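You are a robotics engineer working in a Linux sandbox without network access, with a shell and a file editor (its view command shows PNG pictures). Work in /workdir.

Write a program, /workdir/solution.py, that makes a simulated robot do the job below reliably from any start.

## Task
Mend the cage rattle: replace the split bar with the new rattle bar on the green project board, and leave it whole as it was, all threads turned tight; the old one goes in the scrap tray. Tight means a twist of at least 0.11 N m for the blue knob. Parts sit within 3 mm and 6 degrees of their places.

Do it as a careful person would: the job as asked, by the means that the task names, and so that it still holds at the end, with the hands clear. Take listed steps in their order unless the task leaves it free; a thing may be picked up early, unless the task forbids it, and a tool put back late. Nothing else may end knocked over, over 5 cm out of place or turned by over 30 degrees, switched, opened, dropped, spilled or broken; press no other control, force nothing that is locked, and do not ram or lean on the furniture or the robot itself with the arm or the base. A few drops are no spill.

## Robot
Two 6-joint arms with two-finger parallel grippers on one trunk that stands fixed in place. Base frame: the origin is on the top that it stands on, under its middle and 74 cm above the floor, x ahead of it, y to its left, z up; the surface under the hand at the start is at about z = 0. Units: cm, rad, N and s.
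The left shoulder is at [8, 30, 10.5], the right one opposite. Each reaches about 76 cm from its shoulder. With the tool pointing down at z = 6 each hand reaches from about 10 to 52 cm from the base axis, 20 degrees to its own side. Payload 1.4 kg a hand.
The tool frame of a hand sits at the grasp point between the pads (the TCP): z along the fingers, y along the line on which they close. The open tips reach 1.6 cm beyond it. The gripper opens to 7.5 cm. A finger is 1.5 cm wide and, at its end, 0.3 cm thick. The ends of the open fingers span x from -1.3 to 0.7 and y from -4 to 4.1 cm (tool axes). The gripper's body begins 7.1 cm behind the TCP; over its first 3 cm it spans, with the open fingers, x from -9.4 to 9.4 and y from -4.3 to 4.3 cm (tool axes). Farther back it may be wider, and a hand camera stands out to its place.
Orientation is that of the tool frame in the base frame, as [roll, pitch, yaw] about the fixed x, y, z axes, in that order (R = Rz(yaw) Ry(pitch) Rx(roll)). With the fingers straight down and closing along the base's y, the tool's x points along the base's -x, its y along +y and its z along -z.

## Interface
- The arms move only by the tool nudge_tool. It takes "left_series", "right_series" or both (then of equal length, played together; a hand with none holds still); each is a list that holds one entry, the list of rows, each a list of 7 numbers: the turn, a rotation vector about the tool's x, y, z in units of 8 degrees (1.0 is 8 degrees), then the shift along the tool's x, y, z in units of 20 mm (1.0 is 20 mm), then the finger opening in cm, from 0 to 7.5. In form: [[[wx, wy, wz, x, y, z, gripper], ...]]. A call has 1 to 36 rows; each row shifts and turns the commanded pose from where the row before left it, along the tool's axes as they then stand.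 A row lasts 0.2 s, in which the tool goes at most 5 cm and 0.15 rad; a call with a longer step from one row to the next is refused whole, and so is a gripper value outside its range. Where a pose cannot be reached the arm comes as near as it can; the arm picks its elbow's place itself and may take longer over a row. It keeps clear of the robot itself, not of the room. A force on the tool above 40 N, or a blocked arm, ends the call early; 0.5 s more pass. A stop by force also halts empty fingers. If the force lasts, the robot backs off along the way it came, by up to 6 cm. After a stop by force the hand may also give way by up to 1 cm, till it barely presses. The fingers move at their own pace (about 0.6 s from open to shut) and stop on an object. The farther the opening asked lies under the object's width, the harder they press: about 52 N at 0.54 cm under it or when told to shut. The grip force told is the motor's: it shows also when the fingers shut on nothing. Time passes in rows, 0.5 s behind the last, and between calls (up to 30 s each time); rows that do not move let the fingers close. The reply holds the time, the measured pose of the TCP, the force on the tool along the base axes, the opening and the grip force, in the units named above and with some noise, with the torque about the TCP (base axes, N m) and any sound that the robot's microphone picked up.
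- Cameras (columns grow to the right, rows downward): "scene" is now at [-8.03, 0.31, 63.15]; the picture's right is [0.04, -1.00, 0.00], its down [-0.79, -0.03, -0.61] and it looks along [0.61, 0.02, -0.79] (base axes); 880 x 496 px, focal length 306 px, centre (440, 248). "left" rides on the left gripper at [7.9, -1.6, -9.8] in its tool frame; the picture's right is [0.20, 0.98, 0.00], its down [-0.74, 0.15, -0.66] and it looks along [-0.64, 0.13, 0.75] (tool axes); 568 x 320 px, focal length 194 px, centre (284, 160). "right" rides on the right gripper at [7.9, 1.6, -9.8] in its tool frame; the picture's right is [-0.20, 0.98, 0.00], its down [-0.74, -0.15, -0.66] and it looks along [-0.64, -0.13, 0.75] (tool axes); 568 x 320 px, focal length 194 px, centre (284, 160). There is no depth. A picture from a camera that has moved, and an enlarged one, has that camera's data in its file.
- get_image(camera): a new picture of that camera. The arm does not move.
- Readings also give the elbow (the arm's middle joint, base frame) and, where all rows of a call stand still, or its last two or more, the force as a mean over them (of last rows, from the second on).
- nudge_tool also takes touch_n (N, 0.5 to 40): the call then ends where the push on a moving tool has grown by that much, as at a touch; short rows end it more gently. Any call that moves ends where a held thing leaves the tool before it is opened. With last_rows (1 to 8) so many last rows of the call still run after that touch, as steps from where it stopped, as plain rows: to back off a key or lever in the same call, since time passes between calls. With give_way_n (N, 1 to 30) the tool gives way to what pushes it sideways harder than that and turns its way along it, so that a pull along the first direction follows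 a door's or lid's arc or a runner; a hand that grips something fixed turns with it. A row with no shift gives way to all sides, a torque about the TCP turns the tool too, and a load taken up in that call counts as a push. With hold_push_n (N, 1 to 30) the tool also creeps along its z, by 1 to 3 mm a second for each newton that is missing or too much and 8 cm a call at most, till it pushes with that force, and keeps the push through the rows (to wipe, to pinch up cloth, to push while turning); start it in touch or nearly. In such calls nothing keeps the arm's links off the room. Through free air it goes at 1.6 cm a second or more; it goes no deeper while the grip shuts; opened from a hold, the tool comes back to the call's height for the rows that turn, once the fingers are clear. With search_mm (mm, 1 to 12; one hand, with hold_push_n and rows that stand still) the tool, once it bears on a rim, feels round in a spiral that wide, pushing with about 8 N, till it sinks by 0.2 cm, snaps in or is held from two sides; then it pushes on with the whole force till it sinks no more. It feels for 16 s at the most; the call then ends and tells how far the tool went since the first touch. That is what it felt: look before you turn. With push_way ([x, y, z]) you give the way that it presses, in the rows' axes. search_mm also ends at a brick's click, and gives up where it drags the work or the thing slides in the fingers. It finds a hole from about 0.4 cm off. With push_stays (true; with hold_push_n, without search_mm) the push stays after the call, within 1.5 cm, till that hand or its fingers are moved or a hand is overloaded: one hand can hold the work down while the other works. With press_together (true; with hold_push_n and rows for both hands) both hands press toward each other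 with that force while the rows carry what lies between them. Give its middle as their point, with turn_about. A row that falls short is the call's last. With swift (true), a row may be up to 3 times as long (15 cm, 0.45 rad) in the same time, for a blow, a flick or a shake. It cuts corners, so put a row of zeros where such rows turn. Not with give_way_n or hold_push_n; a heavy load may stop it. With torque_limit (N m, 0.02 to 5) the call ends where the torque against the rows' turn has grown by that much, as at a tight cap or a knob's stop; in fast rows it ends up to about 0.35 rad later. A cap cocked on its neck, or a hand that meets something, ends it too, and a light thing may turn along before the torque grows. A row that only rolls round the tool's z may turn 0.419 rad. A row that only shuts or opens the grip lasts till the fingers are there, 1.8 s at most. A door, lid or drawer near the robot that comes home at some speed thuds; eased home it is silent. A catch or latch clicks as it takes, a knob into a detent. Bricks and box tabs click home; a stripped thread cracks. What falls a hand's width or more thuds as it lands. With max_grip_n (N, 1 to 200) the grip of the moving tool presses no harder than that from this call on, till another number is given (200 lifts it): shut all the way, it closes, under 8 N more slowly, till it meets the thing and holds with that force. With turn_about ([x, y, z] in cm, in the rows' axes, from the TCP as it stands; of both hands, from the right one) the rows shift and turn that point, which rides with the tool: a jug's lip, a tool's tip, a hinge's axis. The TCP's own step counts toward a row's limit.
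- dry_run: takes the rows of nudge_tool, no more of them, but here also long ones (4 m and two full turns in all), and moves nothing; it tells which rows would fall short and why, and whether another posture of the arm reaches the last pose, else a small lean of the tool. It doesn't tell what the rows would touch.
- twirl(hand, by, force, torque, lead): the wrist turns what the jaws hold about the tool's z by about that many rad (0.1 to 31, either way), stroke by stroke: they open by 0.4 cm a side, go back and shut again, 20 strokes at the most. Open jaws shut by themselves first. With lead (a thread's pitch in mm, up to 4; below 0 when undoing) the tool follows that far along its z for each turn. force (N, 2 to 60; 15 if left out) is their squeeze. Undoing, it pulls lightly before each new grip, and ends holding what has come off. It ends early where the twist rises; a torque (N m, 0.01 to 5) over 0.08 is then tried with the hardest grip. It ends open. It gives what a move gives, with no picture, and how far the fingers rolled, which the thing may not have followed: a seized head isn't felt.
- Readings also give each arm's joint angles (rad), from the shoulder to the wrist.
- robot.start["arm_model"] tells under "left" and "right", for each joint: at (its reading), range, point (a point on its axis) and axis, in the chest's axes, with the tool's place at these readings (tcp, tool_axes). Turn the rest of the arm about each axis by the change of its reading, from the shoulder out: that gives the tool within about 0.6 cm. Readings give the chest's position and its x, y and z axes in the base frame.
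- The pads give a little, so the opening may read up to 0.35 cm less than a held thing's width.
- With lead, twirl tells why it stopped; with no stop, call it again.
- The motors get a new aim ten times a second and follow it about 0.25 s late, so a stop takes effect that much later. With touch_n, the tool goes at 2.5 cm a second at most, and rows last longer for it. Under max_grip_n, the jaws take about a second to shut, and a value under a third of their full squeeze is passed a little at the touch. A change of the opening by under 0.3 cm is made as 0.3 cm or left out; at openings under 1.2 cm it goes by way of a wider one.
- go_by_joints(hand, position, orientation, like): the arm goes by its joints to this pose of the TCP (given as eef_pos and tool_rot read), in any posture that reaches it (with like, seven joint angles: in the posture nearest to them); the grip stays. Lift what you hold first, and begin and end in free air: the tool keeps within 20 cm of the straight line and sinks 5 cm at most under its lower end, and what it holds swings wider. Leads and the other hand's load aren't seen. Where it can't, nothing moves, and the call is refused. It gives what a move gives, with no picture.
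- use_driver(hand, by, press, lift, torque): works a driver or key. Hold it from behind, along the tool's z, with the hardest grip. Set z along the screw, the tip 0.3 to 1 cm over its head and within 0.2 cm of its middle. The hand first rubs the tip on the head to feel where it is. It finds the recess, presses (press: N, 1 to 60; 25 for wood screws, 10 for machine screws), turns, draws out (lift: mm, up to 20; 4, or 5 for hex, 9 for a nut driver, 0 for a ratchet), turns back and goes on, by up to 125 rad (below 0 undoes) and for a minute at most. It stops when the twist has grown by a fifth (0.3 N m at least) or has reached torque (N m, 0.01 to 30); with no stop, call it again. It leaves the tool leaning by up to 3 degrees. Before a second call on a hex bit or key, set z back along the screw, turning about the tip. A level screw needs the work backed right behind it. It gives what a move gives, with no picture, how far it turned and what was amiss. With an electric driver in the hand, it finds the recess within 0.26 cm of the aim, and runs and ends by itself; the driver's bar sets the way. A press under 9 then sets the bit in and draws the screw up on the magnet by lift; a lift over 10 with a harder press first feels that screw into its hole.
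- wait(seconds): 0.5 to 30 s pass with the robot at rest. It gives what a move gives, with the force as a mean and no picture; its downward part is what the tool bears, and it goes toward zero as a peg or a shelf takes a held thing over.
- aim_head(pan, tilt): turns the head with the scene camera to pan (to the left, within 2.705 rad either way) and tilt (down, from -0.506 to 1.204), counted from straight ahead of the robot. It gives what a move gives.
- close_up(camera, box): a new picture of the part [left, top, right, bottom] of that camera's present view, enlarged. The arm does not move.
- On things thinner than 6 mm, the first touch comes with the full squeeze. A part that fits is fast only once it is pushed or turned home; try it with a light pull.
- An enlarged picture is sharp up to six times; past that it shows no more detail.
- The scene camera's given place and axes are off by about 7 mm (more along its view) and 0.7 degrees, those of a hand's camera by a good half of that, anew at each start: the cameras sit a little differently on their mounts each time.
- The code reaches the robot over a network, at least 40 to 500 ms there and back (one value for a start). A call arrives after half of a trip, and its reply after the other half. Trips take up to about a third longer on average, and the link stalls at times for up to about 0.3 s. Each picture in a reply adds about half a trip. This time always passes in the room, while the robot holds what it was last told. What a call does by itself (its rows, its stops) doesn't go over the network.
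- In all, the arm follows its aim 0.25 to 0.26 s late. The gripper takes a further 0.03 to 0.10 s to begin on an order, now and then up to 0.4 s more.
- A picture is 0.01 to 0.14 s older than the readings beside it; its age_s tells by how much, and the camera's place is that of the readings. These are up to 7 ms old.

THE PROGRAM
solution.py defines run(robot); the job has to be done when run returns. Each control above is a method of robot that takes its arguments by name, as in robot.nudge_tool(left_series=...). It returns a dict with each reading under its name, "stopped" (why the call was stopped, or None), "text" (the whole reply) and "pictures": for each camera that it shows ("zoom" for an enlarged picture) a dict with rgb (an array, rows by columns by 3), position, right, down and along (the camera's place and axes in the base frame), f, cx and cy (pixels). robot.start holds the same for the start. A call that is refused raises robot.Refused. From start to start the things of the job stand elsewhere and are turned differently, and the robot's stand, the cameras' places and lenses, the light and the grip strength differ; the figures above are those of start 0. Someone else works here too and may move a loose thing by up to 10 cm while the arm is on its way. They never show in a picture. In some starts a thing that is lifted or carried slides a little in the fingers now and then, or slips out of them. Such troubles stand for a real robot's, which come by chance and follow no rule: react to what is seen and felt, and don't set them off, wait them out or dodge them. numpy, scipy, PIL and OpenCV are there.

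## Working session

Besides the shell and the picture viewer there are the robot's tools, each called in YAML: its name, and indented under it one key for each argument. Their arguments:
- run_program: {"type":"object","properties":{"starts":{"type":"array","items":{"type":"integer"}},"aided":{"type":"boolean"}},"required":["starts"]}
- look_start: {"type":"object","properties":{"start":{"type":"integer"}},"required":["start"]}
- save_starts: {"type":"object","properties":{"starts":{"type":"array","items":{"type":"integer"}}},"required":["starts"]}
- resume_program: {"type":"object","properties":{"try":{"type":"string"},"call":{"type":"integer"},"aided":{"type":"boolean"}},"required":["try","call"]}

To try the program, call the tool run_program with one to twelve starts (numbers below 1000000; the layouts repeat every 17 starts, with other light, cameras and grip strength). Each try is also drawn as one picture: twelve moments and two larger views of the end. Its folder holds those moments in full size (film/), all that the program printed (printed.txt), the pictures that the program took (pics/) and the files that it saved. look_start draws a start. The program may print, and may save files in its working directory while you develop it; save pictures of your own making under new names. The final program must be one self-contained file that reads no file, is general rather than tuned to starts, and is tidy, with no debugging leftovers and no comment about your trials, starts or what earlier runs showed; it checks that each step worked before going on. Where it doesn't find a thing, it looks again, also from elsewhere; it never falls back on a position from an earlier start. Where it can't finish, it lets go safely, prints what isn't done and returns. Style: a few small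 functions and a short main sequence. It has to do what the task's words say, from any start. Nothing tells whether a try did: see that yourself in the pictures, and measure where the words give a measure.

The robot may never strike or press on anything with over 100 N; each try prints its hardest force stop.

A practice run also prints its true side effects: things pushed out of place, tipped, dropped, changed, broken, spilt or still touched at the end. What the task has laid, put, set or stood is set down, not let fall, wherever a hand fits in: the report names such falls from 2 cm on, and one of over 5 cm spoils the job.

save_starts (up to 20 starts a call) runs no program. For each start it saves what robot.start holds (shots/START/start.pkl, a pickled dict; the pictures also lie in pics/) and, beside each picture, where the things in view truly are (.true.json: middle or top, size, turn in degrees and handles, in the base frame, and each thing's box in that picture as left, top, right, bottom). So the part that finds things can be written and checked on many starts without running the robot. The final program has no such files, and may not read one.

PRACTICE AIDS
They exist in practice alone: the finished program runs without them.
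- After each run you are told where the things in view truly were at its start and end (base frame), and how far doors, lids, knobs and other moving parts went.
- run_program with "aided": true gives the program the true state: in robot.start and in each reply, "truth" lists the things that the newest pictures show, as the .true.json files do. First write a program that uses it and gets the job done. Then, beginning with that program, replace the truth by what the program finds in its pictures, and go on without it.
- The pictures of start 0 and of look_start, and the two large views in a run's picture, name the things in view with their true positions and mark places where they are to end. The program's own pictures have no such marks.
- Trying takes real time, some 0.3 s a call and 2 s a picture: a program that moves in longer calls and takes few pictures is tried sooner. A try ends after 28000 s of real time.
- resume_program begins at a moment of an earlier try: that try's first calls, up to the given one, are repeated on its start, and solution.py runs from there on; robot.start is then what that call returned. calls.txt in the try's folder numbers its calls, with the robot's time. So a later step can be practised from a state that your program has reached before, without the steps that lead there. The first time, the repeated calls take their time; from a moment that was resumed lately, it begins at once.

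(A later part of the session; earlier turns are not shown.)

```bash
cd /workdir && wc -l dev/*.py && cat dev/core.py
```

```text
   268 dev/bench.py
   184 dev/bench_v4.py
   223 dev/bench_v5.py
   461 dev/core.py
   446 dev/core_v4.py
   448 dev/core_v5.py
    82 dev/dbg.py
    60 dev/dbg_v5.py
    15 dev/e1.py
    43 dev/e10.py
    23 dev/e11.py
    17 dev/e12.py
    18 dev/e13.py
    21 dev/e14.py
    36 dev/e15.py
    27 dev/e16.py
    17 dev/e17.py
    10 dev/e18.py
    15 dev/e19.py
    18 dev/e2.py
    23 dev/e20.py
     8 dev/e21.py
     9 dev/e22.py
    28 dev/e23.py
    13 dev/e3.py
    33 dev/e4.py
    10 dev/e5.py
    13 dev/e6.py
    28 dev/e7.py
    23 dev/e8.py
    20 dev/e9.py
    21 dev/ex.py
    63 dev/grid0.py
   662 dev/job.py
   482 dev/job_v4.py
   665 dev/job_v5.py
    31 dev/kin.py
    59 dev/lib0.py
     8 dev/mont.py
    36 dev/off.py
    17 dev/off2.py
    16 dev/rec.py
   196 dev/see.py
   169 dev/see_v4.py
   178 dev/see_v5.py
    15 dev/snug.py
    13 dev/t1.py
    19 dev/t10.py
     6 dev/t11.py
    20 dev/t12.py
    18 dev/t13.py
    44 dev/t14.py
    16 dev/t15.py
    23 dev/t16.py
    14 dev/t17.py
    16 dev/t18.py
    17 dev/t19.py
    46 dev/t2.py
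    48 dev/t20.py
    22 dev/t21.py
    37 dev/t22.py
    19 dev/t3.py
    20 dev/t4.py
    12 dev/t5.py
    16 dev/t6.py
    13 dev/t7.py
     8 dev/t8.py
    11 dev/t9.py
    11 dev/tight.py
  5727 total
import collections
import contextlib
import copy
import itertools

import cv2
import numpy as np
from scipy.ndimage import gaussian_filter1d, map_coordinates
from scipy.optimize import least_squares
from scipy.spatial.transform import Rotation

UP = np.array([0.0, 0.0, 1.0])

# Sizes of the things in cm; heights count from the table.
BOARD_Z = 0.8
BOARD_HALF = np.array([13.0, 22.0])
GRID_STEP, GRID_COUNT = np.array([4.915, 4.957]), np.array([2, 4])
PLAY = np.array([0.001, 0.003, 0.0, 0.002, 0.008, 0.009, 0.009])
STIFFNESS = np.array([300.0, 300.0, 300.0, 300.0, 11.0, 11.0, 11.0])
FINGERTIP = np.array([0.65, 3.985, 1.56])


class Trouble(Exception):
    """A step did not work."""


# ---------------------------------------------------------------- geometry

def turn(vector):
    return Rotation.from_rotvec(vector).as_matrix()


def turn_of(matrix):
    return Rotation.from_matrix(matrix).as_rotvec()


def heading(angle):
    return np.array([np.cos(angle), np.sin(angle), 0.0])


def bearing(vector):
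    return float(np.arctan2(vector[1], vector[0]))


def wrap(angle, period=2 * np.pi):
    return (angle + period / 2) % period - period / 2


def unit(vector):
    return vector / np.linalg.norm(vector, axis=-1, keepdims=True)


def at(point, z):
    return np.array([point[0], point[1], z], float)


def flat(vector):
    return float(np.hypot(vector[0], vector[1]))


def pointing_down(yaw, lean=0.0):
    """Tool axes: closing line level, camera looking along yaw, fingers leaning that way."""
    return turn(yaw * UP) @ turn([0, -lean, 0]) @ np.diag([-1.0, 1.0, -1.0])


def yaw_of(axes):
    """The heading of a tool, as pointing_down takes it."""
    return bearing(axes[:, 1]) - np.pi / 2


class View:
    """A picture and the pose of the camera that took it."""

    def __init__(self, picture):
        self.rgb, self.f, self.tones = picture["rgb"], picture["f"], {}
        self.middle = np.array([picture["cx"], picture["cy"]], float)
        self.eye = np.array(picture["position"], float)
        u, _, v = np.linalg.svd(np.array([picture["right"], picture["down"], picture["along"]]).T)
        self.axes = u @ v

    def posed(self, eye, axes):
        other = copy.copy(self)
        other.eye, other.axes = eye, axes
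        return other

    def moved(self, change, pivot):
        rotation = turn(change[3:])
        return self.posed(pivot + rotation @ (self.eye - pivot) + change[:3], rotation @ self.axes)

    def pixels(self, points):
        local = (np.asarray(points, float) - self.eye) @ self.axes
        return self.middle + self.f * local[..., :2] / np.maximum(local[..., 2:], 1e-3)

    def scale(self, point):
        """Pixels to the cm at that point."""
        return self.f / max((point - self.eye) @ self.axes[:, 2], 5.0)

    def rays(self, pixels):
        xy = (np.asarray(pixels, float) - self.middle) / self.f
        return xy @ self.axes[:, :2].T + self.axes[:, 2]

    def ground(self, pixels, z):
        rays = self.rays(pixels)
        return self.eye + rays * ((z - self.eye[2]) / np.minimum(rays[..., 2:], -1e-3))

    def box(self, point, half_width):
        height, width = self.rgb.shape[:2]
        half = np.array([1.0, height / width]) * min(half_width, width / 2)
        centre = np.clip(self.pixels(point), half, [width, height] - half)
        return [int(round(x)) for x in (*(centre - half), *(centre + half))]


# ---------------------------------------------------------------- the board's grid

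def greenness(rgb):
    """How much greener than red each spot is; zero where it is not green at all."""
    red, green, blue = np.moveaxis(cv2.medianBlur(rgb, 7).astype(np.float32) + 2, -1, 0)
    return np.log(green / red) * (green > 1.06 * np.maximum(red, blue)) * (green > 24)


def board_points(view):
    """Points of the table's plane that show the board's deep green rather than the table's pale one."""
    green = greenness(view.rgb)[::3, ::3]
    points = view.ground(np.moveaxis(np.indices(green.shape)[::-1], 0, -1) * 3.0 + 0.5, BOARD_Z)
    green = np.uint8(400 * np.minimum(green, 0.6)) * (np.linalg.norm(points, axis=-1) < 75)
    level = cv2.threshold(np.r_[green[green > 0], np.uint8(40)], 0, 1, cv2.THRESH_OTSU)[0]
    deep = cv2.morphologyEx(np.uint8(green > level), cv2.MORPH_OPEN, np.ones((2, 2), np.uint8))
    _, labels = cv2.connectedComponents(deep)
    return points[labels == np.argmax(np.bincount(labels.ravel(), minlength=2)[1:]) + 1]


def grid_marks(view):
    """Points on the thin pale lines of the board, with the lines' normals."""
    background = cv2.medianBlur(view.rgb, 9)
    inside = cv2.erode(np.uint8(greenness(background) > 0.25), np.ones((7, 7), np.uint8)) > 0
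    grey = cv2.GaussianBlur(view.rgb.mean(2).astype(np.float32), (0, 0), 1.0)
    gx, gy = cv2.Sobel(grey, -1, 1, 0) / 8, cv2.Sobel(grey, -1, 0, 1) / 8
    xx, xy, yy = (cv2.Sobel(grey, -1, i, 2 - i) / 4 for i in (2, 1, 0))
    bend = (xx + yy) / 2 - np.hypot((xx - yy) / 2, xy)
    angle = 0.5 * np.arctan2(2 * xy, xx - yy) + np.pi / 2
    normal = np.dstack([np.cos(angle), np.sin(angle)])
    offset = -(gx * normal[..., 0] + gy * normal[..., 1]) / np.minimum(bend, -1e-3)
    found = inside & (bend < -1.3) & (np.abs(offset) < 0.55) & (grey > background.mean(2) + 3)
    marks = np.argwhere(found)[:, ::-1] + 0.5 + offset[found, None] * normal[found]
    steep = view.rays(marks)[:, 2] < -0.2
    return marks[steep], normal[found][steep]


class Board:
    """The project board. Its printed grid ties all cameras to one frame."""

    def __init__(self, centre, yaw):
        self.centre, self.axes = at(centre, BOARD_Z), turn(yaw * UP)

    @classmethod
    def seen_in(cls, view):
        """The board as its outline shows it, or None if no whole board is in the picture."""
        points = board_points(view)[:, :2].astype(np.float32)
        if len(points) < 100:
            return None
        centre, size, degrees = cv2.minAreaRect(points)
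        if np.abs(np.sort(size) - 2 * BOARD_HALF).max() > 3:
            return None
        return cls(centre, wrap(np.radians(degrees + 90 * (size[0] > size[1])), np.pi))

    def local(self, points):
        return ((points - self.centre) @ self.axes)[..., :2]

    def world(self, xy):
        return self.centre + np.asarray(xy, float) @ self.axes[:, :2].T

    def holds(self, points, margin=0.0):
        return (np.abs(self.local(points)) < BOARD_HALF - margin).all(-1)

    def misses(self, view, marks, normals):
        """How many pixels each mark lies off the nearest grid line of its direction."""
        here, along, across = (self.local(view.ground(marks + step, BOARD_Z))
                               for step in (0, normals[:, ::-1] * [1, -1], normals))
        row, axis = np.arange(len(marks)), np.argmin(np.abs(along - here), axis=1)
        value = here[row, axis]
        line = np.clip(np.round(value / GRID_STEP[axis]), -GRID_COUNT[axis], GRID_COUNT[axis]) * GRID_STEP[axis]
        miss = (value - line) / np.maximum(np.abs(across - here)[row, axis], 1e-3)
        return np.where(np.abs(here[row, 1 - axis]) > BOARD_HALF[1 - axis] - 0.4, 30.0, miss)

    def register(self, view, pivot, wide=False):
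        """The view with its camera moved so that the grid fits, or None."""
        marks, normals = grid_marks(view)
        if len(marks) < 200:
            return None
        scale = np.array([1, 1, 1, 0.05, 0.05, 0.05])
        few = slice(None, None, max(1, len(marks) // 400))
        green = view.pixels(board_points(view))

        def settle(shift):
            change = prior = np.r_[shift, 0, 0, 0.0]
            for width in (8.0, 3.0, 1.0):
                change = least_squares(
                    lambda x: np.r_[self.misses(view.moved(x, pivot), marks[few], normals[few]), (x - prior) / scale],
                    change, loss="cauchy", f_scale=width, x_scale=scale, max_nfev=10).x
            return change

        def merit(change):
            moved = view.moved(change, pivot)
            spill = np.sum(~self.holds(moved.ground(green, BOARD_Z), -0.7)) / max(len(green), 1)
            return np.mean(np.abs(self.misses(moved, marks, normals)) < 1) - min(3 * spill, 0.3 + spill / 10)

        steps = (-1.7, 0.0, 1.7) if wide else (0.0,)
        change = max((settle([x, y, 0]) for x in steps for y in steps), key=merit)
        cells = [change + np.r_[self.axes[:, :2] @ (GRID_STEP * [x, y]), 0, 0, 0] for x in (-1, 0, 1) for y in (-1, 0, 1)]
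        change = max(cells, key=lambda x: merit(x) - 0.01 * np.linalg.norm(x[:3]))
        change = least_squares(lambda x: self.misses(view.moved(x, pivot), marks, normals),
                               change, loss="cauchy", f_scale=0.4, x_scale=scale).x
        LOG('  register', change[:3], np.degrees(change[3:]), len(marks), round(merit(change), 2))
        if merit(change) > 0.55 and np.linalg.norm(change[3:]) < 0.25:
            return view.moved(change, pivot)
        return None if wide else self.register(view, pivot, wide=True)


# ---------------------------------------------------------------- the arms

def fingertip_pixel(view, guess):
    """The end of the dark finger that comes up from the bottom of the picture near guess."""
    height, width = view.rgb.shape[:2]
    left, top = np.maximum(guess - [80, 90], 0).astype(int)
    right, bottom = np.minimum(guess + [80, 90], [width, height]).astype(int)
    light = cv2.GaussianBlur(view.rgb.max(2).astype(np.float32), (0, 0), 0.7)[top:bottom, left:right]
    dark = light < 0.5 * (np.percentile(light, 3) + np.percentile(light, 70))
    _, labels = cv2.connectedComponents(dark.astype(np.uint8))
    rows, columns = np.nonzero(labels == np.argmax(np.bincount(labels[-1], minlength=2)[1:]) + 1)
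    if len(rows) < 200 or not 4 < rows.min() < len(light) - 8:
        return None
    column = columns[rows < rows.min() + 5].mean()
    profile = light[rows.min() - 4:rows.min() + 6, int(round(column))]
    row = rows.min() - 4 + np.sum((profile - profile[-1]) / max(profile[0] - profile[-1], 1.0))
    return np.array([left + column + 0.5, top + row])


class Arm:
    """One arm. Poses are true ones: the readings, set right by what its camera last saw of the grid."""

    def __init__(self, robot, hand, readings):
        self.robot, self.hand, self.reply = robot, hand, readings
        self.model = robot.start["arm_model"][hand]
        self.chest = np.array(robot.start["chest position"])
        self.base = at(self.chest + self.model["point"][0], 0.0)
        self.opening = 7.5
        self.shift, self.twist, self.mount = np.zeros(3), np.eye(3), np.zeros(3)
        self.aimed, self.located, self.grip, self.other = self.angles, False, None, None

    def reading(self, name):
        return np.array(self.reply[f"{self.hand}_{name}"], float)

    @property
    def read_axes(self):
        return Rotation.from_euler("xyz", self.reading("tool_rot")).as_matrix()

    @property
    def tcp(self):
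        return self.reading("eef_pos") + self.shift

    @property
    def axes(self):
        return self.twist @ self.read_axes

    @property
    def width(self):
        return float(self.reading("grip_width"))

    @property
    def load(self):
        """The thing in the hand, where it is now."""
        return self.grip.posed(self.tcp + self.axes @ self.grip.place, self.axes @ self.grip.axes)

    def hold(self, thing):
        self.grip = thing.posed((thing.place - self.tcp) @ self.axes, self.axes.T @ thing.axes)

    def facing(self, point):
        return bearing(point - self.base)

    def forward(self, angles):
        """Tool position, axes and Jacobian at these joint angles."""
        rotation, offset, joints = np.eye(3), self.chest.copy(), []
        for angle, zero, point, axis in zip(angles, *(self.model[key] for key in ("at", "point", "axis"))):
            joints.append((rotation @ point + offset, rotation @ axis))
            step = cv2.Rodrigues(np.array(axis) * (angle - zero))[0]
            rotation, offset = rotation @ step, offset + rotation @ (point - step @ point)
        tcp = rotation @ self.model["tcp"] + offset
        points, axes = np.array(joints).transpose(1, 0, 2)
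        return tcp, rotation @ np.array(self.model["tool_axes"]).T, np.hstack([np.cross(axes, tcp - points), axes]).T

    def solve(self, tcp, axes, angles=None):
        """Joint angles for a pose, whatever their ranges; None if the arm is too short."""
        tcp, axes = tcp - self.shift, self.twist.T @ axes
        if angles is None:
            angles, aim = np.array(self.model["at"]), self.facing(tcp)
            angles[0] += aim * self.model["axis"][0][2]
            angles[6] += wrap(yaw_of(axes) - aim) * np.sign(self.model["axis"][6][2])
        for _ in range(30):
            here, facing, jacobian = self.forward(angles)
            error = np.r_[tcp - here, 20 * turn_of(axes @ facing.T)]
            if np.abs(error).max() < 0.003:
                return angles
            step = np.linalg.pinv(jacobian) @ (error / [1, 1, 1, 20, 20, 20])
            angles = angles + step * min(1.0, 0.4 / np.abs(step).max())
        return None

    def slack(self, tcp, axes):
        """How far (rad) the nearest joint stays from its end in this pose; below zero if out of reach."""
        angles = self.solve(tcp, axes)
        if angles is None:
            return -1.0
        low, high = np.array(self.model["range"]).T
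        return float(np.minimum(angles - low, high - angles)[high > low].min())

    def eased(self, tcp, axes):
        """The pose, leaning outward as far as it takes to spare the wrist."""
        hinge = np.cross(heading(self.facing(tcp)), UP)
        leaning = (turn(lean * hinge) @ axes for lean in np.arange(0, 0.9, 0.08))
        return tcp, next((other for other in leaning if self.slack(tcp, other) > 0.06), axes)

    def toward(self, tcp, axes, share):
        """The pose that share of the way to this one, the tool turning round by way of straight ahead."""
        yaws = [self.facing(point) + wrap(yaw_of(way) - self.facing(point)) for point, way in ((self.tcp, self.axes), (tcp, axes))]
        first, last = turn(-yaws[0] * UP) @ self.axes, turn(-yaws[1] * UP) @ axes
        leaning = turn(share * turn_of(last @ first.T)) @ first
        return self.tcp + share * (tcp - self.tcp), turn(np.interp(share, (0, 1), yaws) * UP) @ leaning

    @property
    def angles(self):
        return self.solve(self.tcp, self.axes, self.reading("joint angles"))

    def aim(self, aims, step=2.5, swing=0.13, rest=0, **options):
        """Leads the motors' aim through these joint angles."""
        rows = []
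        for first, second in zip([self.aimed] + aims, aims):
            (p, a), (q, b) = self.forward(first)[:2], self.forward(second)[:2]
            way, spin = a.T @ (q - p), turn_of(a.T @ b)
            count = int(np.ceil(max(1, np.linalg.norm(way) / step, np.linalg.norm(spin) / swing)))
            rows += [[*(spin / count / np.radians(8)), *(turn(-spin * k / count) @ way / count / 2), self.opening]
                     for k in range(count)]
        stopped = self.play(rows + [[0] * 6 + [self.opening]] * rest, **options)
        self.aimed = self.angles if stopped else aims[-1]
        return stopped

    def follow(self, poses, step=2.5, swing=0.12, **options):
        """Moves through poses, aiming each joint ahead by its play; tells why it stopped early, if it did."""
        here, facing, path = self.tcp, self.axes, [self.angles]
        for tcp, axes in poses:
            way, spin = tcp - here, turn_of(facing.T @ axes)
            count = int(np.ceil(max(1, np.linalg.norm(way) / step, np.linalg.norm(spin) / swing)))
            for share in np.arange(1, count + 1) / count:
                path.append(self.solve(here + share * way, facing @ turn(share * spin), path[-1]))
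                if path[-1] is None:
                    raise Trouble(f"the {self.hand} arm cannot reach that far")
            here, facing = tcp, axes
        aims, lag, anchor = [], np.clip(self.aimed - path[0], -PLAY, PLAY), path[0]
        for angles in path[1:]:
            moving = np.abs(angles - anchor) > 0.002
            lag, anchor = np.where(moving, PLAY * np.sign(angles - anchor), lag), np.where(moving, angles, anchor)
            aims += [angles + lag] if aims else [path[0] + lag, angles + lag]
        stopped = self.aim(aims, step + 0.8, swing + 0.025, **options)
        self.aimed = np.clip(self.aimed, self.angles - PLAY, self.angles + PLAY)
        return stopped

    def nudge(self, point, goal, within=0.08, tries=4):
        """Brings a point that rides with the tool to a goal close by, correcting what friction leaves over."""
        local, axes = (point - self.tcp) @ self.axes, self.axes
        for _ in range(tries):
            miss = goal - self.tcp - self.axes @ local
            LOG('      nudge', miss)
            if np.linalg.norm(miss * [1, 1, 0.5]) < within:
                break
            self.go([(goal - 0.15 * miss - axes @ local, axes)], step=0.5)

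    def slide(self, goal, stride=0.3, force=7.0):
        """Takes the load straight up or down to goal in short steps; False if something holds it back."""
        axes, sense = self.axes, np.sign(goal[2] - self.load.place[2])
        for _ in range(40):
            miss = goal - self.load.place
            LOG('      slide', miss)
            if miss[2] * sense < 0.08:
                return True
            way = np.r_[0.7 * miss[:2], np.clip(miss[2], -stride, stride)]
            self.go([(self.load.place + way - axes @ self.grip.place, axes)], step=0.6)
            if -sense * self.reading("contact_force")[2] > force:
                break
        return False

    def press(self, force, offset=0.0):
        """Bears with this force (N, base axes) on what the tool touches, offset cm beyond its TCP."""
        for _ in range(6):
            missing = force + self.reading("contact_force")
            if missing @ unit(force) < 2:
                return True
            missing *= min(1.0, 10 / np.linalg.norm(missing))
            torques = self.forward(self.angles)[2].T @ np.r_[missing, np.cross(offset * self.axes[:, 2], missing)] / 100
            if self.aim([self.aimed + torques / STIFFNESS], swing=0.05, rest=3):
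                break
        return False

    def play(self, rows, **options):
        """Plays rows and tells why they stopped early, if they did. A stop leaves both arms aimed at where they are."""
        for first in range(0, len(rows), 36):
            series = [[[float(x) for x in row] for row in rows[first:first + 36]]]
            self.reply.update(self.robot.nudge_tool(**{f"{self.hand}_series": series}, **options))
            TRACE(self, options)
            if self.reply["stopped"]:
                self.aimed, self.other.aimed = self.angles, self.other.angles
                return self.reply["stopped"]
            if "out of reach" in self.reply["text"]:
                return "out of reach"
        return None

    def fingers(self, opening, **options):
        self.opening = opening
        self.play([[0] * 6 + [opening]], **options)

    def as_read(self, picture):
        """The view of a hand picture with the camera's place on the gripper and the arm's error put right."""
        view = View(picture)
        eye = self.tcp + self.twist @ (view.eye - self.reading("eef_pos")) + self.axes @ self.mount
        return view.posed(eye, self.twist @ view.axes)

    def picture(self):
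        self.reply.update(self.robot.get_image(camera=self.hand))
        return self.as_read(self.reply["pictures"][self.hand])

    def close_up(self, view, point, half_width):
        box = view.box(point, half_width)
        return self.as_read(self.robot.close_up(camera=self.hand, box=box)["pictures"]["zoom"])

    def find_fingers(self):
        """Measures from the open fingertips where the camera truly sits on the gripper."""
        tips = self.tcp + (FINGERTIP * [[1, -1, 1], [1, 1, 1]]) @ self.axes.T
        view = self.close_up(self.picture(), tips.mean(0), 100)
        seen = [fingertip_pixel(view, guess) for guess in view.pixels(tips)]
        if any(pixel is None for pixel in seen):
            return False
        fit = least_squares(lambda x: (view.pixels(tips - self.axes @ x) - seen).ravel(), np.zeros(3))
        LOG('mount', self.hand, fit.x, fit.fun)
        if np.abs(fit.fun).max() > 4 or np.linalg.norm(fit.x) > 3:
            return False
        self.mount = self.mount + fit.x
        return True

    def locate(self, board):
        """Takes a picture and learns from the grid in it where the hand truly is."""
        view = self.picture()
        true = board.register(view, self.tcp, wide=not self.located)
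        if true is None:
            return None
        correction = true.axes @ view.axes.T
        self.shift = self.shift + true.eye + correction @ (self.tcp - view.eye) - self.tcp
        self.twist, self.located = turn(turn_of(correction @ self.twist)), True
        return true

    def go(self, poses, **options):
        """Moves through poses in free air."""
        stopped = self.follow(poses, **{"rest": 1, **options})
        if stopped:
            raise Trouble(f"the {self.hand} arm was stopped on its way ({stopped})")
```

```bash
cd /workdir && cat dev/see.py
```

```text
# ---------------------------------------------------------------- finding things by their outlines

def tone(view, colour):
    """A picture that is brighter on this colour than on what lies around it, whatever the light."""
    if colour not in view.tones:
        red, green, blue = np.moveaxis(cv2.GaussianBlur(view.rgb.astype(np.float32), (0, 0), 0.8), -1, 0) + 6
        warm = (red - green) / (red + green) + (red - blue) / (red + blue)
        view.tones.update(wood=np.minimum(warm, 0.6) * 1.2, orange=np.maximum(warm, 0.2) * 2.5,
                          blue=(2 * blue - red - green) / (blue + (red + green) / 2) * 1.2,
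                          white=np.log(np.minimum(red, blue)) * 0.8)
    return view.tones[colour]


def sample(image, pixels):
    return map_coordinates(image, np.moveaxis(pixels[..., ::-1] - 0.5, -1, 0), order=1, cval=np.nan)


def lathe(profile, offset=(0, 0, 0)):
    """The corner points of a turned part, from its (radius, height) pairs."""
    return np.array([radius * heading(angle) + z * UP + offset
                     for radius, z in profile for angle in np.arange(40) * np.pi / 20])


class Thing:
    """A rigid thing made of convex parts, each a colour and corner points. Parts without colour only hide others."""

    def __init__(self, name, parts, place=(0, 0, 0), axes=np.eye(3)):
        self.name, self.parts = name, parts
        self.place, self.axes = np.array(place, float), axes

    def posed(self, place, axes=None):
        return Thing(self.name, self.parts, place, self.axes if axes is None else axes)

    def named(self, name):
        return Thing(name, self.parts, self.place, self.axes)

    def point(self, local):
        return self.place + np.asarray(local, float) @ self.axes.T

    @property
    def corners(self):
        return self.point(np.vstack([corners for _, corners in self.parts]))

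    @property
    def middle(self):
        return (self.corners.min(0) + self.corners.max(0)) / 2

    @property
    def cylinders(self):
        """Upright cylinders round the parts: x, y, radius, bottom and top."""
        parts = [self.point(corners) for _, corners in self.parts]
        return [[*part.mean(0)[:2], np.linalg.norm((part - part.mean(0))[:, :2], axis=1).max(),
                 part[:, 2].min(), part[:, 2].max()] for part in parts]

    @property
    def yaw(self):
        return bearing(self.axes[:, 0])

    @property
    def tilt(self):
        return float(np.arccos(np.clip(self.axes[2, 2], -1, 1)))

    def outline(self, view, others=(), spacing=0.2):
        """For each coloured part: points on its outline that nothing hides, with their normals in the picture."""
        hulls = []
        for thing in (self, *others):
            for colour, corners in thing.parts:
                points = thing.point(corners)
                pixels = view.pixels(points)
                loop = cv2.convexHull(pixels.astype(np.float32), returnPoints=False)[:, 0]
                edges = np.roll(pixels[loop], -1, 0) - pixels[loop]
                hulls.append((colour, points[np.r_[loop, loop[0]]], pixels[loop], unit(edges[:, ::-1] * [1, -1]),
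                              points[:, 2].min(), points[:, 2].max()))
        for own in hulls[:len(self.parts)]:
            colour, loop, _, normals, bottom, _ = own
            if colour is None:
                continue
            length = np.r_[0, np.cumsum(np.linalg.norm(np.diff(loop, axis=0), axis=1))]
            marks = np.arange(0.01, length[-1], spacing)
            points = np.array([np.interp(marks, length, loop[:, k]) for k in range(3)]).T
            pixels, free = view.pixels(points), np.ones(len(points), bool)
            for other in hulls:
                behind = other[5] < bottom + 1.2 and other[4] < bottom and other[0] != colour
                if other is not own and not behind:
                    outside = ((pixels[:, None] - other[2]) * other[3]).sum(-1).max(1)
                    free &= outside > 0.15 * view.scale(self.place)
            yield colour, points[free], normals[np.searchsorted(length, marks) - 1][free]


def edges_near(view, thing, others, reach):
    """Where the picture shows the thing's outline within reach (cm): points, normals, pixels and strengths."""
    found, scale = [np.zeros((0, 8))], view.scale(thing.place)
    stride = max(0.5, 0.02 * scale)
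    steps = np.arange(-round(reach * scale / stride) - 3, round(reach * scale / stride) + 4) * stride
    for colour, points, normals in thing.outline(view, others):
        pixels = view.pixels(points)
        line = pixels[:, None] + steps[:, None] * normals[:, None]
        profile = sample(tone(view, colour), line)
        inside = np.isfinite(profile).all(1)
        fall = gaussian_filter1d(-profile[inside], 2.0, axis=1, order=1, mode="nearest") * 8
        best = np.argmax(fall * np.exp(-0.5 * (steps / steps[-1]) ** 2), axis=1)
        colours = np.dstack([sample(view.rgb[..., k].astype(np.float32), line[inside]) for k in range(3)])
        slope = np.gradient(colours, axis=1) * (np.abs(np.arange(len(steps)) - best[:, None]) <= 4)[..., None]
        weights = np.maximum(np.einsum("nsk,nk->ns", slope, slope.sum(1)), 0.1) ** 2
        seen = pixels[inside] + (weights @ steps / weights.sum(1))[:, None] * normals[inside]
        strength = np.clip(fall[np.arange(len(best)), best] * 2.5 - 0.25, 0, 1)
        found.append(np.c_[points[inside], normals[inside], seen, strength])
    return np.split(np.vstack(found), [3, 5, 7], axis=1)


def fit(thing, views, freedom, others=(), reach=0.6):
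    """The thing moved so that its outline fits the views, and the share of the outline that is seen there.

    freedom tells how far it may be expected to be off: along x, y, z (cm) and about these axes (rad).
    """
    start, change, freedom = thing, np.zeros(6), np.array(freedom, float)

    def moved(x):
        return start.posed(start.place + x[:3] * freedom[:3], turn(x[3:] * freedom[3:]) @ start.axes)

    def misses(x):
        now = moved(x)
        return np.concatenate([((view.pixels(now.point(local)) - seen) * normals).sum(1) / view.scale(start.place)
                               for view, local, normals, seen in matches])

    for width in np.geomspace(reach, 0.15, 5):
        edges = [edges_near(view, thing, others, width) for view in views]
        matches = [(view, (points - thing.place) @ thing.axes, normals, seen)
                   for view, (points, normals, seen, _) in zip(views, edges)]
        strength = np.concatenate([edge[3][:, 0] for edge in edges])
        for _ in range(3):
            miss = misses(change)
            weight = strength / (1 + (miss / (0.3 * width)) ** 2) / 0.15 ** 2
            slope = np.array([misses(change + 0.001 * step) - miss for step in np.eye(6)]) * 1000
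            change = change - np.linalg.solve(slope * weight @ slope.T + np.eye(6), slope * weight @ miss + change)
        thing = moved(change)
    share = np.sum((np.abs(misses(change)) < 0.1) * strength) / max(len(strength), 20)
    return thing, float(share)


def search(poses, views, places, others=()):
    """Each pose of a thing at the one of the places where the views, the others left out, show its outline best; the best first."""
    masks, found = [np.zeros(view.rgb.shape[:2], np.float32) for view in views], []
    for (view, mask), other in itertools.product(zip(views, masks), others):
        for _, corners in other.parts:
            cv2.fillConvexPoly(mask, cv2.convexHull(np.int32(view.pixels(other.point(corners)))), np.nan)
    images = [tone(view, poses[0].parts[0][0]) + mask for view, mask in zip(views, masks)]
    for pose in poses:
        middle, scores = places.mean(0), []
        for view, image in zip(views, images):
            for _, points, normals in pose.posed(pose.place + middle).outline(view, spacing=0.6):
                pixels, gap = view.pixels(points - middle + places[:, None]), 0.22 * view.scale(middle) * normals
                scores.append(np.clip(np.nan_to_num(sample(image, pixels - gap) - sample(image, pixels + gap)), -0.6, 0.6))
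        score = np.hstack(scores).mean(1)
        found.append((score.max(), pose.posed(pose.place + places[np.argmax(score)])))
    return [thing for _, thing in sorted(found, key=lambda pair: -pair[0])]


def resting(thing, tilts=(0,), step=7):
    """The ways a thing may rest with its middle over the origin: at these tilts, turned in steps (rad)."""
    poses = [thing.posed((0, 0, 0), turn(yaw * UP) @ turn([0, tilt, 0]))
             for tilt in tilts for yaw in np.arange(0, 6.28 if np.sin(tilt) > 0.1 else 0.01, step)]
    return [pose.posed(-at(pose.middle, pose.corners[:, 2].min())) for pose in poses]


def bore_seen(knob, view):
    """Above zero if the view shows the knob's dark bore where this pose has it, below zero if it ought to and does not."""
    rings = [view.pixels(knob.point(lathe([(radius, 0)]))) for radius in (0.15, 0.7)]
    if knob.axes[:, 2] @ unit(knob.place - view.eye) < 0.3 or not np.mean(sample(tone(view, "blue"), rings[1])) > 0.6:
        return 0.0
    inner, outer = (np.median(sample(view.rgb[..., 2].astype(np.float32), ring)) for ring in rings)
    return 0.8 - inner / outer


def patch(centre, half, step=0.25):
    """Places on a level grid round centre."""
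    xs, ys = (np.arange(-h, h + 0.01, step) for h in np.broadcast_to(half, 2))
    return centre + np.array([[x, y, 0.0] for x in xs for y in ys])


FOOT_TOP, TOP_SEAT, KNOB_SEAT, POST_END, BAR_LENGTH = 1.4, 6.5, 9.2, 9.9, 7.2
TRAY_FLOOR, TRAY_HALF = 0.4, np.array([5.3, 4.8])
SOCKETS = np.array([2.7 * heading(k * 2 * np.pi / 5) + 0.4 * UP for k in range(5)])
DISC = lathe([(3.62, 0), (3.7, 0.08), (3.7, 1.32), (3.62, 1.4)])
BAR = Thing("bar", [("orange", lathe([(0.42, 0), (0.5, 0.08), (0.5, 7.12), (0.42, BAR_LENGTH)]))])
SEATED_BAR, SPARE_BAR = (Thing("new bar", [("orange", lathe([(0.5, sunk), (0.5, 7.12), (0.42, BAR_LENGTH)]))])
                         for sunk in (1.0, 1.6))
FOOT = Thing("rattle", [("wood", DISC), (None, lathe([(1.1, FOOT_TOP), (1.1, 4.4)])),
                        (None, lathe([(0.3, 4.4), (0.3, POST_END)]))])
TOP = Thing("top", [("wood", DISC), (None, lathe([(1.6, 1.4), (1.6, 2.7)]))])
KNOB = Thing("knob", [("blue", lathe([(1.28, 0), (1.43, 0.6), (1.4, 1.5), (1.15, 1.95), (0.55, 2.17)]))])
BLOCK = Thing("block", [(None, lathe([(2.1, 0), (2.1, 1.6)]))])
TRAY = Thing("tray", [("white", np.vstack([lathe([(0.45, 0), (0.7, 2.2)], [*(TRAY_HALF * [x, y]), 0])
                                            for x in (-1, 1) for y in (-1, 1)]))])
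```

```bash
cd /workdir && cat dev/bench.py
```

```text
# ---------------------------------------------------------------- the bench: what stands where, and ways round it

ON_BOARD, FALLEN = (1, 1, 0, 0, 0, 0.15), (0.3, 0.3, 0.15, 0.05, 0.05, 0.05)
# How a part may come to rest: its shape, its tilts and the steps in which its turn is sought.
RESTING = {"knob": (KNOB, (0, np.pi / 2, np.pi), 0.26), "top": (TOP, (0, 0.2, 0.45), 0.5),
           **dict.fromkeys(("new bar", "split bar"), (BAR, (0, 0.35, 0.65, 0.9, 1.15, 1.37, np.pi / 2), 0.13))}
TRAY_POSES = [TRAY.posed((0, 0, 0), turn(yaw * UP)) for yaw in np.arange(0, np.pi, 0.15)]


def hand_points(opening):
    """Points on the gripper's skin, in tool axes."""
    rim = np.array([(0.65, -7), (0.65, 1.6), (-0.5, 1.6), (-2, 0), (-4, -2), (-6.5, -3.9), (-9.4, -5.2)])
    rim = np.vstack([np.linspace(a, b, int(np.linalg.norm(b - a) / 0.5) + 2) for a, b in zip(rim, rim[1:])])
    thick = np.interp(rim[:, 1], [-4.3, -1, 1.6], [2.0, 0.7, 0.3])
    plates = [np.c_[rim[:, 0], side * (opening / 2 + share * thick), rim[:, 1]] for side in (-1, 1) for share in (0, 1)]
    body = [(x, y, z) for x in np.linspace(-9.4, 10, 11) for y in np.linspace(-4.3, 4.3, 5) for z in (-7.1, -11)]
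    return np.vstack([*plates, body])


def clearance(points, cylinders):
    x, y, radius, bottom, top = np.array(cylinders).T[..., None]
    beside = np.hypot(points[:, 0] - x, points[:, 1] - y) - radius
    return float(np.maximum(beside, np.maximum(points[:, 2] - top, bottom - points[:, 2])).min())


def pinching(point, depth, yaw, lean):
    """The pose that has this point between the pads, depth cm beyond the TCP."""
    axes = pointing_down(yaw, lean)
    return point - depth * axes[:, 2], axes


class Bench:
    """The robot and all it knows of the things before it."""

    def __init__(self, robot):
        self.robot, readings = robot, dict(robot.start)
        self.left, self.right = Arm(robot, "left", readings), Arm(robot, "right", readings)
        self.left.other, self.right.other = self.right, self.left
        self.board = self.head = None
        self.foot, self.loose, self.lost, self.gap = FOOT, {}, [], None
        self.mounted = {k: SEATED_BAR.posed(socket) for k, socket in enumerate(SOCKETS)}
        self.mounted.update(top=TOP.posed(TOP_SEAT * UP), knob=KNOB.posed(KNOB_SEAT * UP))

    def rattle(self, *without):
        """The foot and what is mounted on it, as one thing."""
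        parts = [(colour, thing.point(corners)) for key, thing in self.mounted.items() if key not in without
                 for colour, corners in thing.parts]
        return Thing("rattle", self.foot.parts + parts, self.foot.place, self.foot.axes)

    def thing(self, key):
        if key == "rattle":
            return self.rattle()
        if key in self.loose:
            return self.loose[key]
        return self.mounted[key].posed(self.foot.point(self.mounted[key].place), self.foot.axes @ self.mounted[key].axes)

    def note(self, key, thing):
        """Takes down where a thing was seen."""
        if key == "rattle":
            self.foot = self.foot.posed(thing.place, thing.axes)
        elif key in self.mounted:
            self.mounted[key] = thing.posed((thing.place - self.foot.place) @ self.foot.axes, self.foot.axes.T @ thing.axes)
        else:
            self.loose[key] = thing
        return thing

    def forget(self, key):
        """Gives a thing and strikes it off the list of what stands on the bench."""
        thing = self.thing(key)
        del (self.loose if key in self.loose else self.mounted)[key]
        return thing

    def others(self, key=None):
        inside = key in self.loose and "tray" in self.loose and self.in_tray(self.loose[key].middle)
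        return ([thing for name, thing in self.loose.items() if name != key and not (inside and name == "tray")]
                + [self.rattle(key)] * (key != "rattle"))

    def obstacles(self, arm, key=None):
        hand = arm.other.tcp + hand_points(arm.other.width)[::3] @ arm.other.axes.T
        return ([cylinder for thing in self.others(key) for cylinder in thing.cylinders]
                + [[x, y, 1.0, z - 1, z + 1] for x, y, z in hand])

    def choose(self, arm, options, opening, key=None):
        """Of options, each a cost and poses, the poses that keep best clear of things and of the joints' ends."""
        skin, cylinders, best = hand_points(opening), self.obstacles(arm, key), (-np.inf, None)
        rooms = [min(clearance(tcp + skin @ axes.T, cylinders) for tcp, axes in poses) for _, poses in options]
        merits = [min(room, 1.0, 0.2 * room + 0.6) - cost for room, (cost, _) in zip(rooms, options)]
        for index in np.argsort(merits)[::-1]:
            if merits[index] > best[0] and rooms[index] > 0.1:
                slack = min(arm.slack(*pose) for pose in options[index][1])
                merit = merits[index] - 6 * max(0.0, 0.14 - slack)
                if slack > 0.02 and merit > best[0]:
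                    best = merit, options[index][1]
                    note = (round(rooms[index], 2), round(slack, 2), round(options[index][0], 2))  # dbg
        if best[1] is None:
            raise Trouble(f"the {arm.hand} hand has no clear way to the {key or 'rattle'}")
        LOG('choose', arm.hand, key, note, [(p, round(np.degrees(bearing(a[:, 1])) - 90), round(np.arccos(-a[2, 2]), 2)) for p, a in best[1]])
        return best[1]

    def travel(self, arm, tcp, axes, margin=1.1):
        """Up, across and down to a pose, no higher than it takes to keep the hand and its load clear."""
        skin = hand_points(max(arm.opening, arm.width))
        skin = skin if arm.grip is None else np.vstack([skin, arm.grip.corners[::3]])
        cylinders = self.obstacles(arm) + [[0, 0, 200, -9, 0]]
        way = [arm.toward(tcp, axes, share) for share in np.linspace(0, 1, 25)]
        sweep = np.vstack([at(point, 0) + skin @ facing.T for point, facing in way])
        heights = np.arange(min(tcp[2], arm.tcp[2]), 24, 0.7)
        height = next((z for z in heights if clearance(sweep + z * UP, cylinders) > margin), 24)
        stride = 24 if np.linalg.norm(turn_of(axes @ arm.axes.T)) < 1 else 4
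        LOG('travel', arm.hand, arm.tcp, tcp, round(height, 1))
        arm.go([arm.eased(at(point, max(height, point[2])), facing) for point, facing in way[::stride]] + [(tcp, axes)])

    def rest(self, *arms):
        """Takes the hands aside, out of the scene camera's view of the board."""
        for arm in arms:
            side = np.sign(arm.base[1])
            if np.linalg.norm(arm.tcp - arm.base - [27, side * 2, 15]) > 1.5:
                self.travel(arm, arm.base + [27, side * 2, 15], pointing_down(0.3 * side, 0.1))

    def scene(self, point, half_width):
        """An enlarged picture of the scene camera that spans half_width cm to each side of the point."""
        box = self.head.box(point, half_width * self.head.scale(point))
        return View(self.robot.close_up(camera="scene", box=box)["pictures"]["zoom"]).posed(self.head.eye, self.head.axes)

    def find_board(self):
        for pan, tilt in ((0, 0.95), (0.4, 0.95), (-0.4, 0.95), (0, 0.7), (0, 1.2)):
            self.robot.aim_head(pan=pan, tilt=tilt)
            self.head = View(self.robot.get_image(camera="scene")["pictures"]["scene"])
            board = Board.seen_in(self.head)
            true = board and board.register(self.scene(board.centre, 36), board.centre, wide=True)
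            if true:
                error = at(self.head.ground(self.head.posed(true.eye, true.axes).pixels(board.centre), BOARD_Z) - board.centre, 0)
                self.board = Board(board.centre + error, bearing(board.axes[:, 0]))
                self.head = self.head.posed(true.eye + error, true.axes)
                return
        raise Trouble("the green board is not to be seen")

    def floor(self, places, key):
        """The places, each at the height where that thing would lie there: on table, board, tray or the rattle's top."""
        places = np.c_[places[:, :2], BOARD_Z * self.board.holds(places)]
        if key in RESTING:
            places[self.in_tray(places), 2] = self.loose["tray"].place[2] + TRAY_FLOOR
        if key == "knob" and "top" in self.mounted:
            on_top = np.linalg.norm((places - self.foot.place)[:, :2], axis=1) < 3.7
            places[on_top, 2] = self.thing("top").place[2] + FOOT_TOP
        return places

    def in_tray(self, points):
        tray = self.loose["tray"]
        return (np.abs((points - tray.place) @ tray.axes)[..., :2] < TRAY_HALF).all(-1)

    def overview(self, half_width=38):
        """The whole board in the scene camera, whose pose is tied to the grid anew."""
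        view = self.scene(self.board.centre, half_width)
        view = self.board.register(view, self.board.centre) or view
        self.head = self.head.posed(view.eye, view.axes)
        return view

    def sought(self, key, poses, others):
        """Where on or round the board the scene camera shows a thing in one of these poses."""
        places = self.floor(patch(self.board.centre, BOARD_HALF + 9, 0.6 if key == "tray" else 0.3), key)
        thing = search(poses, [self.overview()], places, others)[0]
        if key != "rattle":
            return thing
        half = np.pi / 5 if self.gap is None or {self.gap, "split bar"} & set(self.mounted) else np.pi
        poses = [thing.posed((0, 0, 0), turn((thing.yaw + yaw) * UP)) for yaw in np.arange(-half, half, 0.1)]
        return search(poses, [self.scene(thing.middle, 17)], patch(thing.place, 0.25))[0]

    def find(self, key, poses=None):
        """Looks for a thing with the scene camera: where it was, unless poses to seek are given, then all over."""
        others = [other for other in self.others(key) if other.name != "tray"]
        for attempt in range(poses is not None, 3):
            if attempt and not poses and key in RESTING:
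                return self.examine(key)
            if attempt == 2:
                self.rest(self.left, self.right)
            poses = poses or attempt and (TRAY_POSES if key == "tray" else [self.rattle().posed((0, 0, 0))])
            guess = self.sought(key, poses, others) if attempt else self.thing(key)
            thing, share = fit(guess, [self.scene(guess.middle, 17)], ON_BOARD, others)
            LOG('find', key, attempt, thing.place, 'yaw %.1f' % np.degrees(thing.yaw), thing.axes[:, 2], round(share, 2))
            if share > 0.55:
                return self.note(key, thing.named(key))
        raise Trouble(f"the {key} is not to be seen")

    def watch(self, arm, point, yaws):
        """Puts the hand where its camera looks at the point along one of these headings."""
        options = [(abs(slant) + 0.1 * abs(wrap(yaw - arm.facing(point))) + 0.02 * back,
                    [(at(point, 13) - back * heading(yaw + slant), pointing_down(yaw + slant, 0.7))])
                   for yaw in yaws for slant in np.arange(-0.9, 0.91, 0.15) for back in (15, 19)]
        if arm.grip is None:
            arm.opening = 7.5
        self.travel(arm, *self.choose(arm, options, arm.opening)[0])

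    def all_round(self, point, half_width):
        """Enlarged views of a point from the scene camera and, as far as they get there, from the hands on both sides."""
        views = [self.scene(point, half_width)]
        for arm in (self.left, self.right):
            with contextlib.suppress(Trouble):
                self.watch(arm, point, [-1.5 * np.sign(arm.base[1])])
                views += [arm.close_up(view, point, half_width * view.scale(point)) for view in self.look(arm)]
        self.rest(self.left, self.right)
        return views

    def homes(self, key):
        """The poses of a part that has dropped back on the post or into a hole."""
        if key in ("knob", "top"):
            thing, heights = (KNOB, [KNOB_SEAT + 0.6]) if key == "knob" else (TOP, [TOP_SEAT, TOP_SEAT + 1.1])
            return [thing.posed(self.foot.point(height * UP)) for height in heights]
        socket = [] if self.gap is None else [SEATED_BAR.posed(self.foot.point(SOCKETS[self.gap]))]
        return socket + [SPARE_BAR.posed(self.loose["block"].place)]

    def examine(self, key):
        """Looks for a part on and round the board, then behind the rattle, then all over the table; tells how it lies."""
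        model, tilts, step = RESTING[key]
        others = [other for other in self.others(key) if other.name != "tray"]
        rough = resting(model, (0, np.pi / 2) if model is BAR else (0,), 0.17)
        self.rest(self.left, self.right)
        for half in ((20, 29), None, (27, 45)):
            views = [self.overview(1.3 * half[1])] if half else self.all_round(self.foot.place + 3 * UP, 17)
            places = patch(self.board.centre, half, 0.3) if half else patch(self.foot.place, 11, 0.3)
            guess = search(rough, views, self.floor(places, key), others)[0]
            if half and fit(guess, [self.scene(guess.middle, 11)], ON_BOARD, others)[1] < 0.35:
                continue
            views = self.all_round(guess.middle, 11) if half else views
            guesses = search(resting(model, tilts, step), views, self.floor(patch(guess.middle, 2.7, 0.3), key), others)
            fits = [fit(pose, views, FALLEN, others) for pose in self.homes(key) + guesses[:30 if model is KNOB else 8]]
            merits = [share - 0.03 * (thing.tilt > 0.3) + sum(bore_seen(thing, view) for view in views if model is KNOB)
                      for thing, share in fits]
            thing, share = fits[np.argmax(merits)]
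            for i in np.argsort(merits)[::-1][:3 if model is KNOB else 1]: LOG('examine', key, half, len(views), fits[i][0].middle, fits[i][0].axes[:, 2], round(fits[i][1], 2), round(merits[i], 2))
            DUMP(key, views, others, guess.middle, self)  # dbg
            if share > 0.35:
                return self.note(key, thing.posed(thing.place, np.eye(3) if thing.tilt < 0.1 else thing.axes).named(key))
        raise Trouble(f"the {key} is not to be seen")

    def look(self, *arms):
        """What these hands' cameras see, tied to the board's grid; enlarged where the rattle is far from a watching hand."""
        views = []
        for arm in arms:
            view, middle = arm.locate(self.board), self.foot.place + 5 * UP
            if view is not None and arm is not arms[0] and view.scale(middle) < 11:
                view = arm.close_up(view, middle, 13 * view.scale(middle))
            views += [view] * (view is not None)
        return views

    def refresh(self, key, views, freedom=ON_BOARD, least=0.35):
        """Fits a thing to the views near where it was; False if they do not show it there."""
        loads = [arm.load for arm in (self.left, self.right) if arm.grip is not None]
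        before = self.thing(key)
        thing, share = fit(before, views, freedom, self.others(key) + loads) if views else (None, 0.0)
        if views: LOG('  refresh', key, thing.place, 'd', thing.place - before.place, 'yaw %.1f tilt %.1f share %.2f' % (np.degrees(bearing(thing.axes[:, 0])), np.degrees(thing.tilt), share))
        if share > least:
            self.note(key, thing)
        return share > least

    def approach(self, arm, key, plan):
        """Goes to the first pose that plan picks and sees that the thing is still there; gives the poses anew."""
        whole = "rattle" if key in self.mounted else key
        for _ in range(4):
            place, poses = self.thing(whole).place, plan()
            self.travel(arm, *poses[0])
            if self.refresh(whole, self.look(arm)) and flat(self.thing(whole).place - place) < 1:
                return [(tcp + self.thing(whole).place - place, axes) for tcp, axes in poses]
            self.rest(arm)
            self.find(whole)
        raise Trouble(f"the {arm.hand} hand does not see the {whole}")
```

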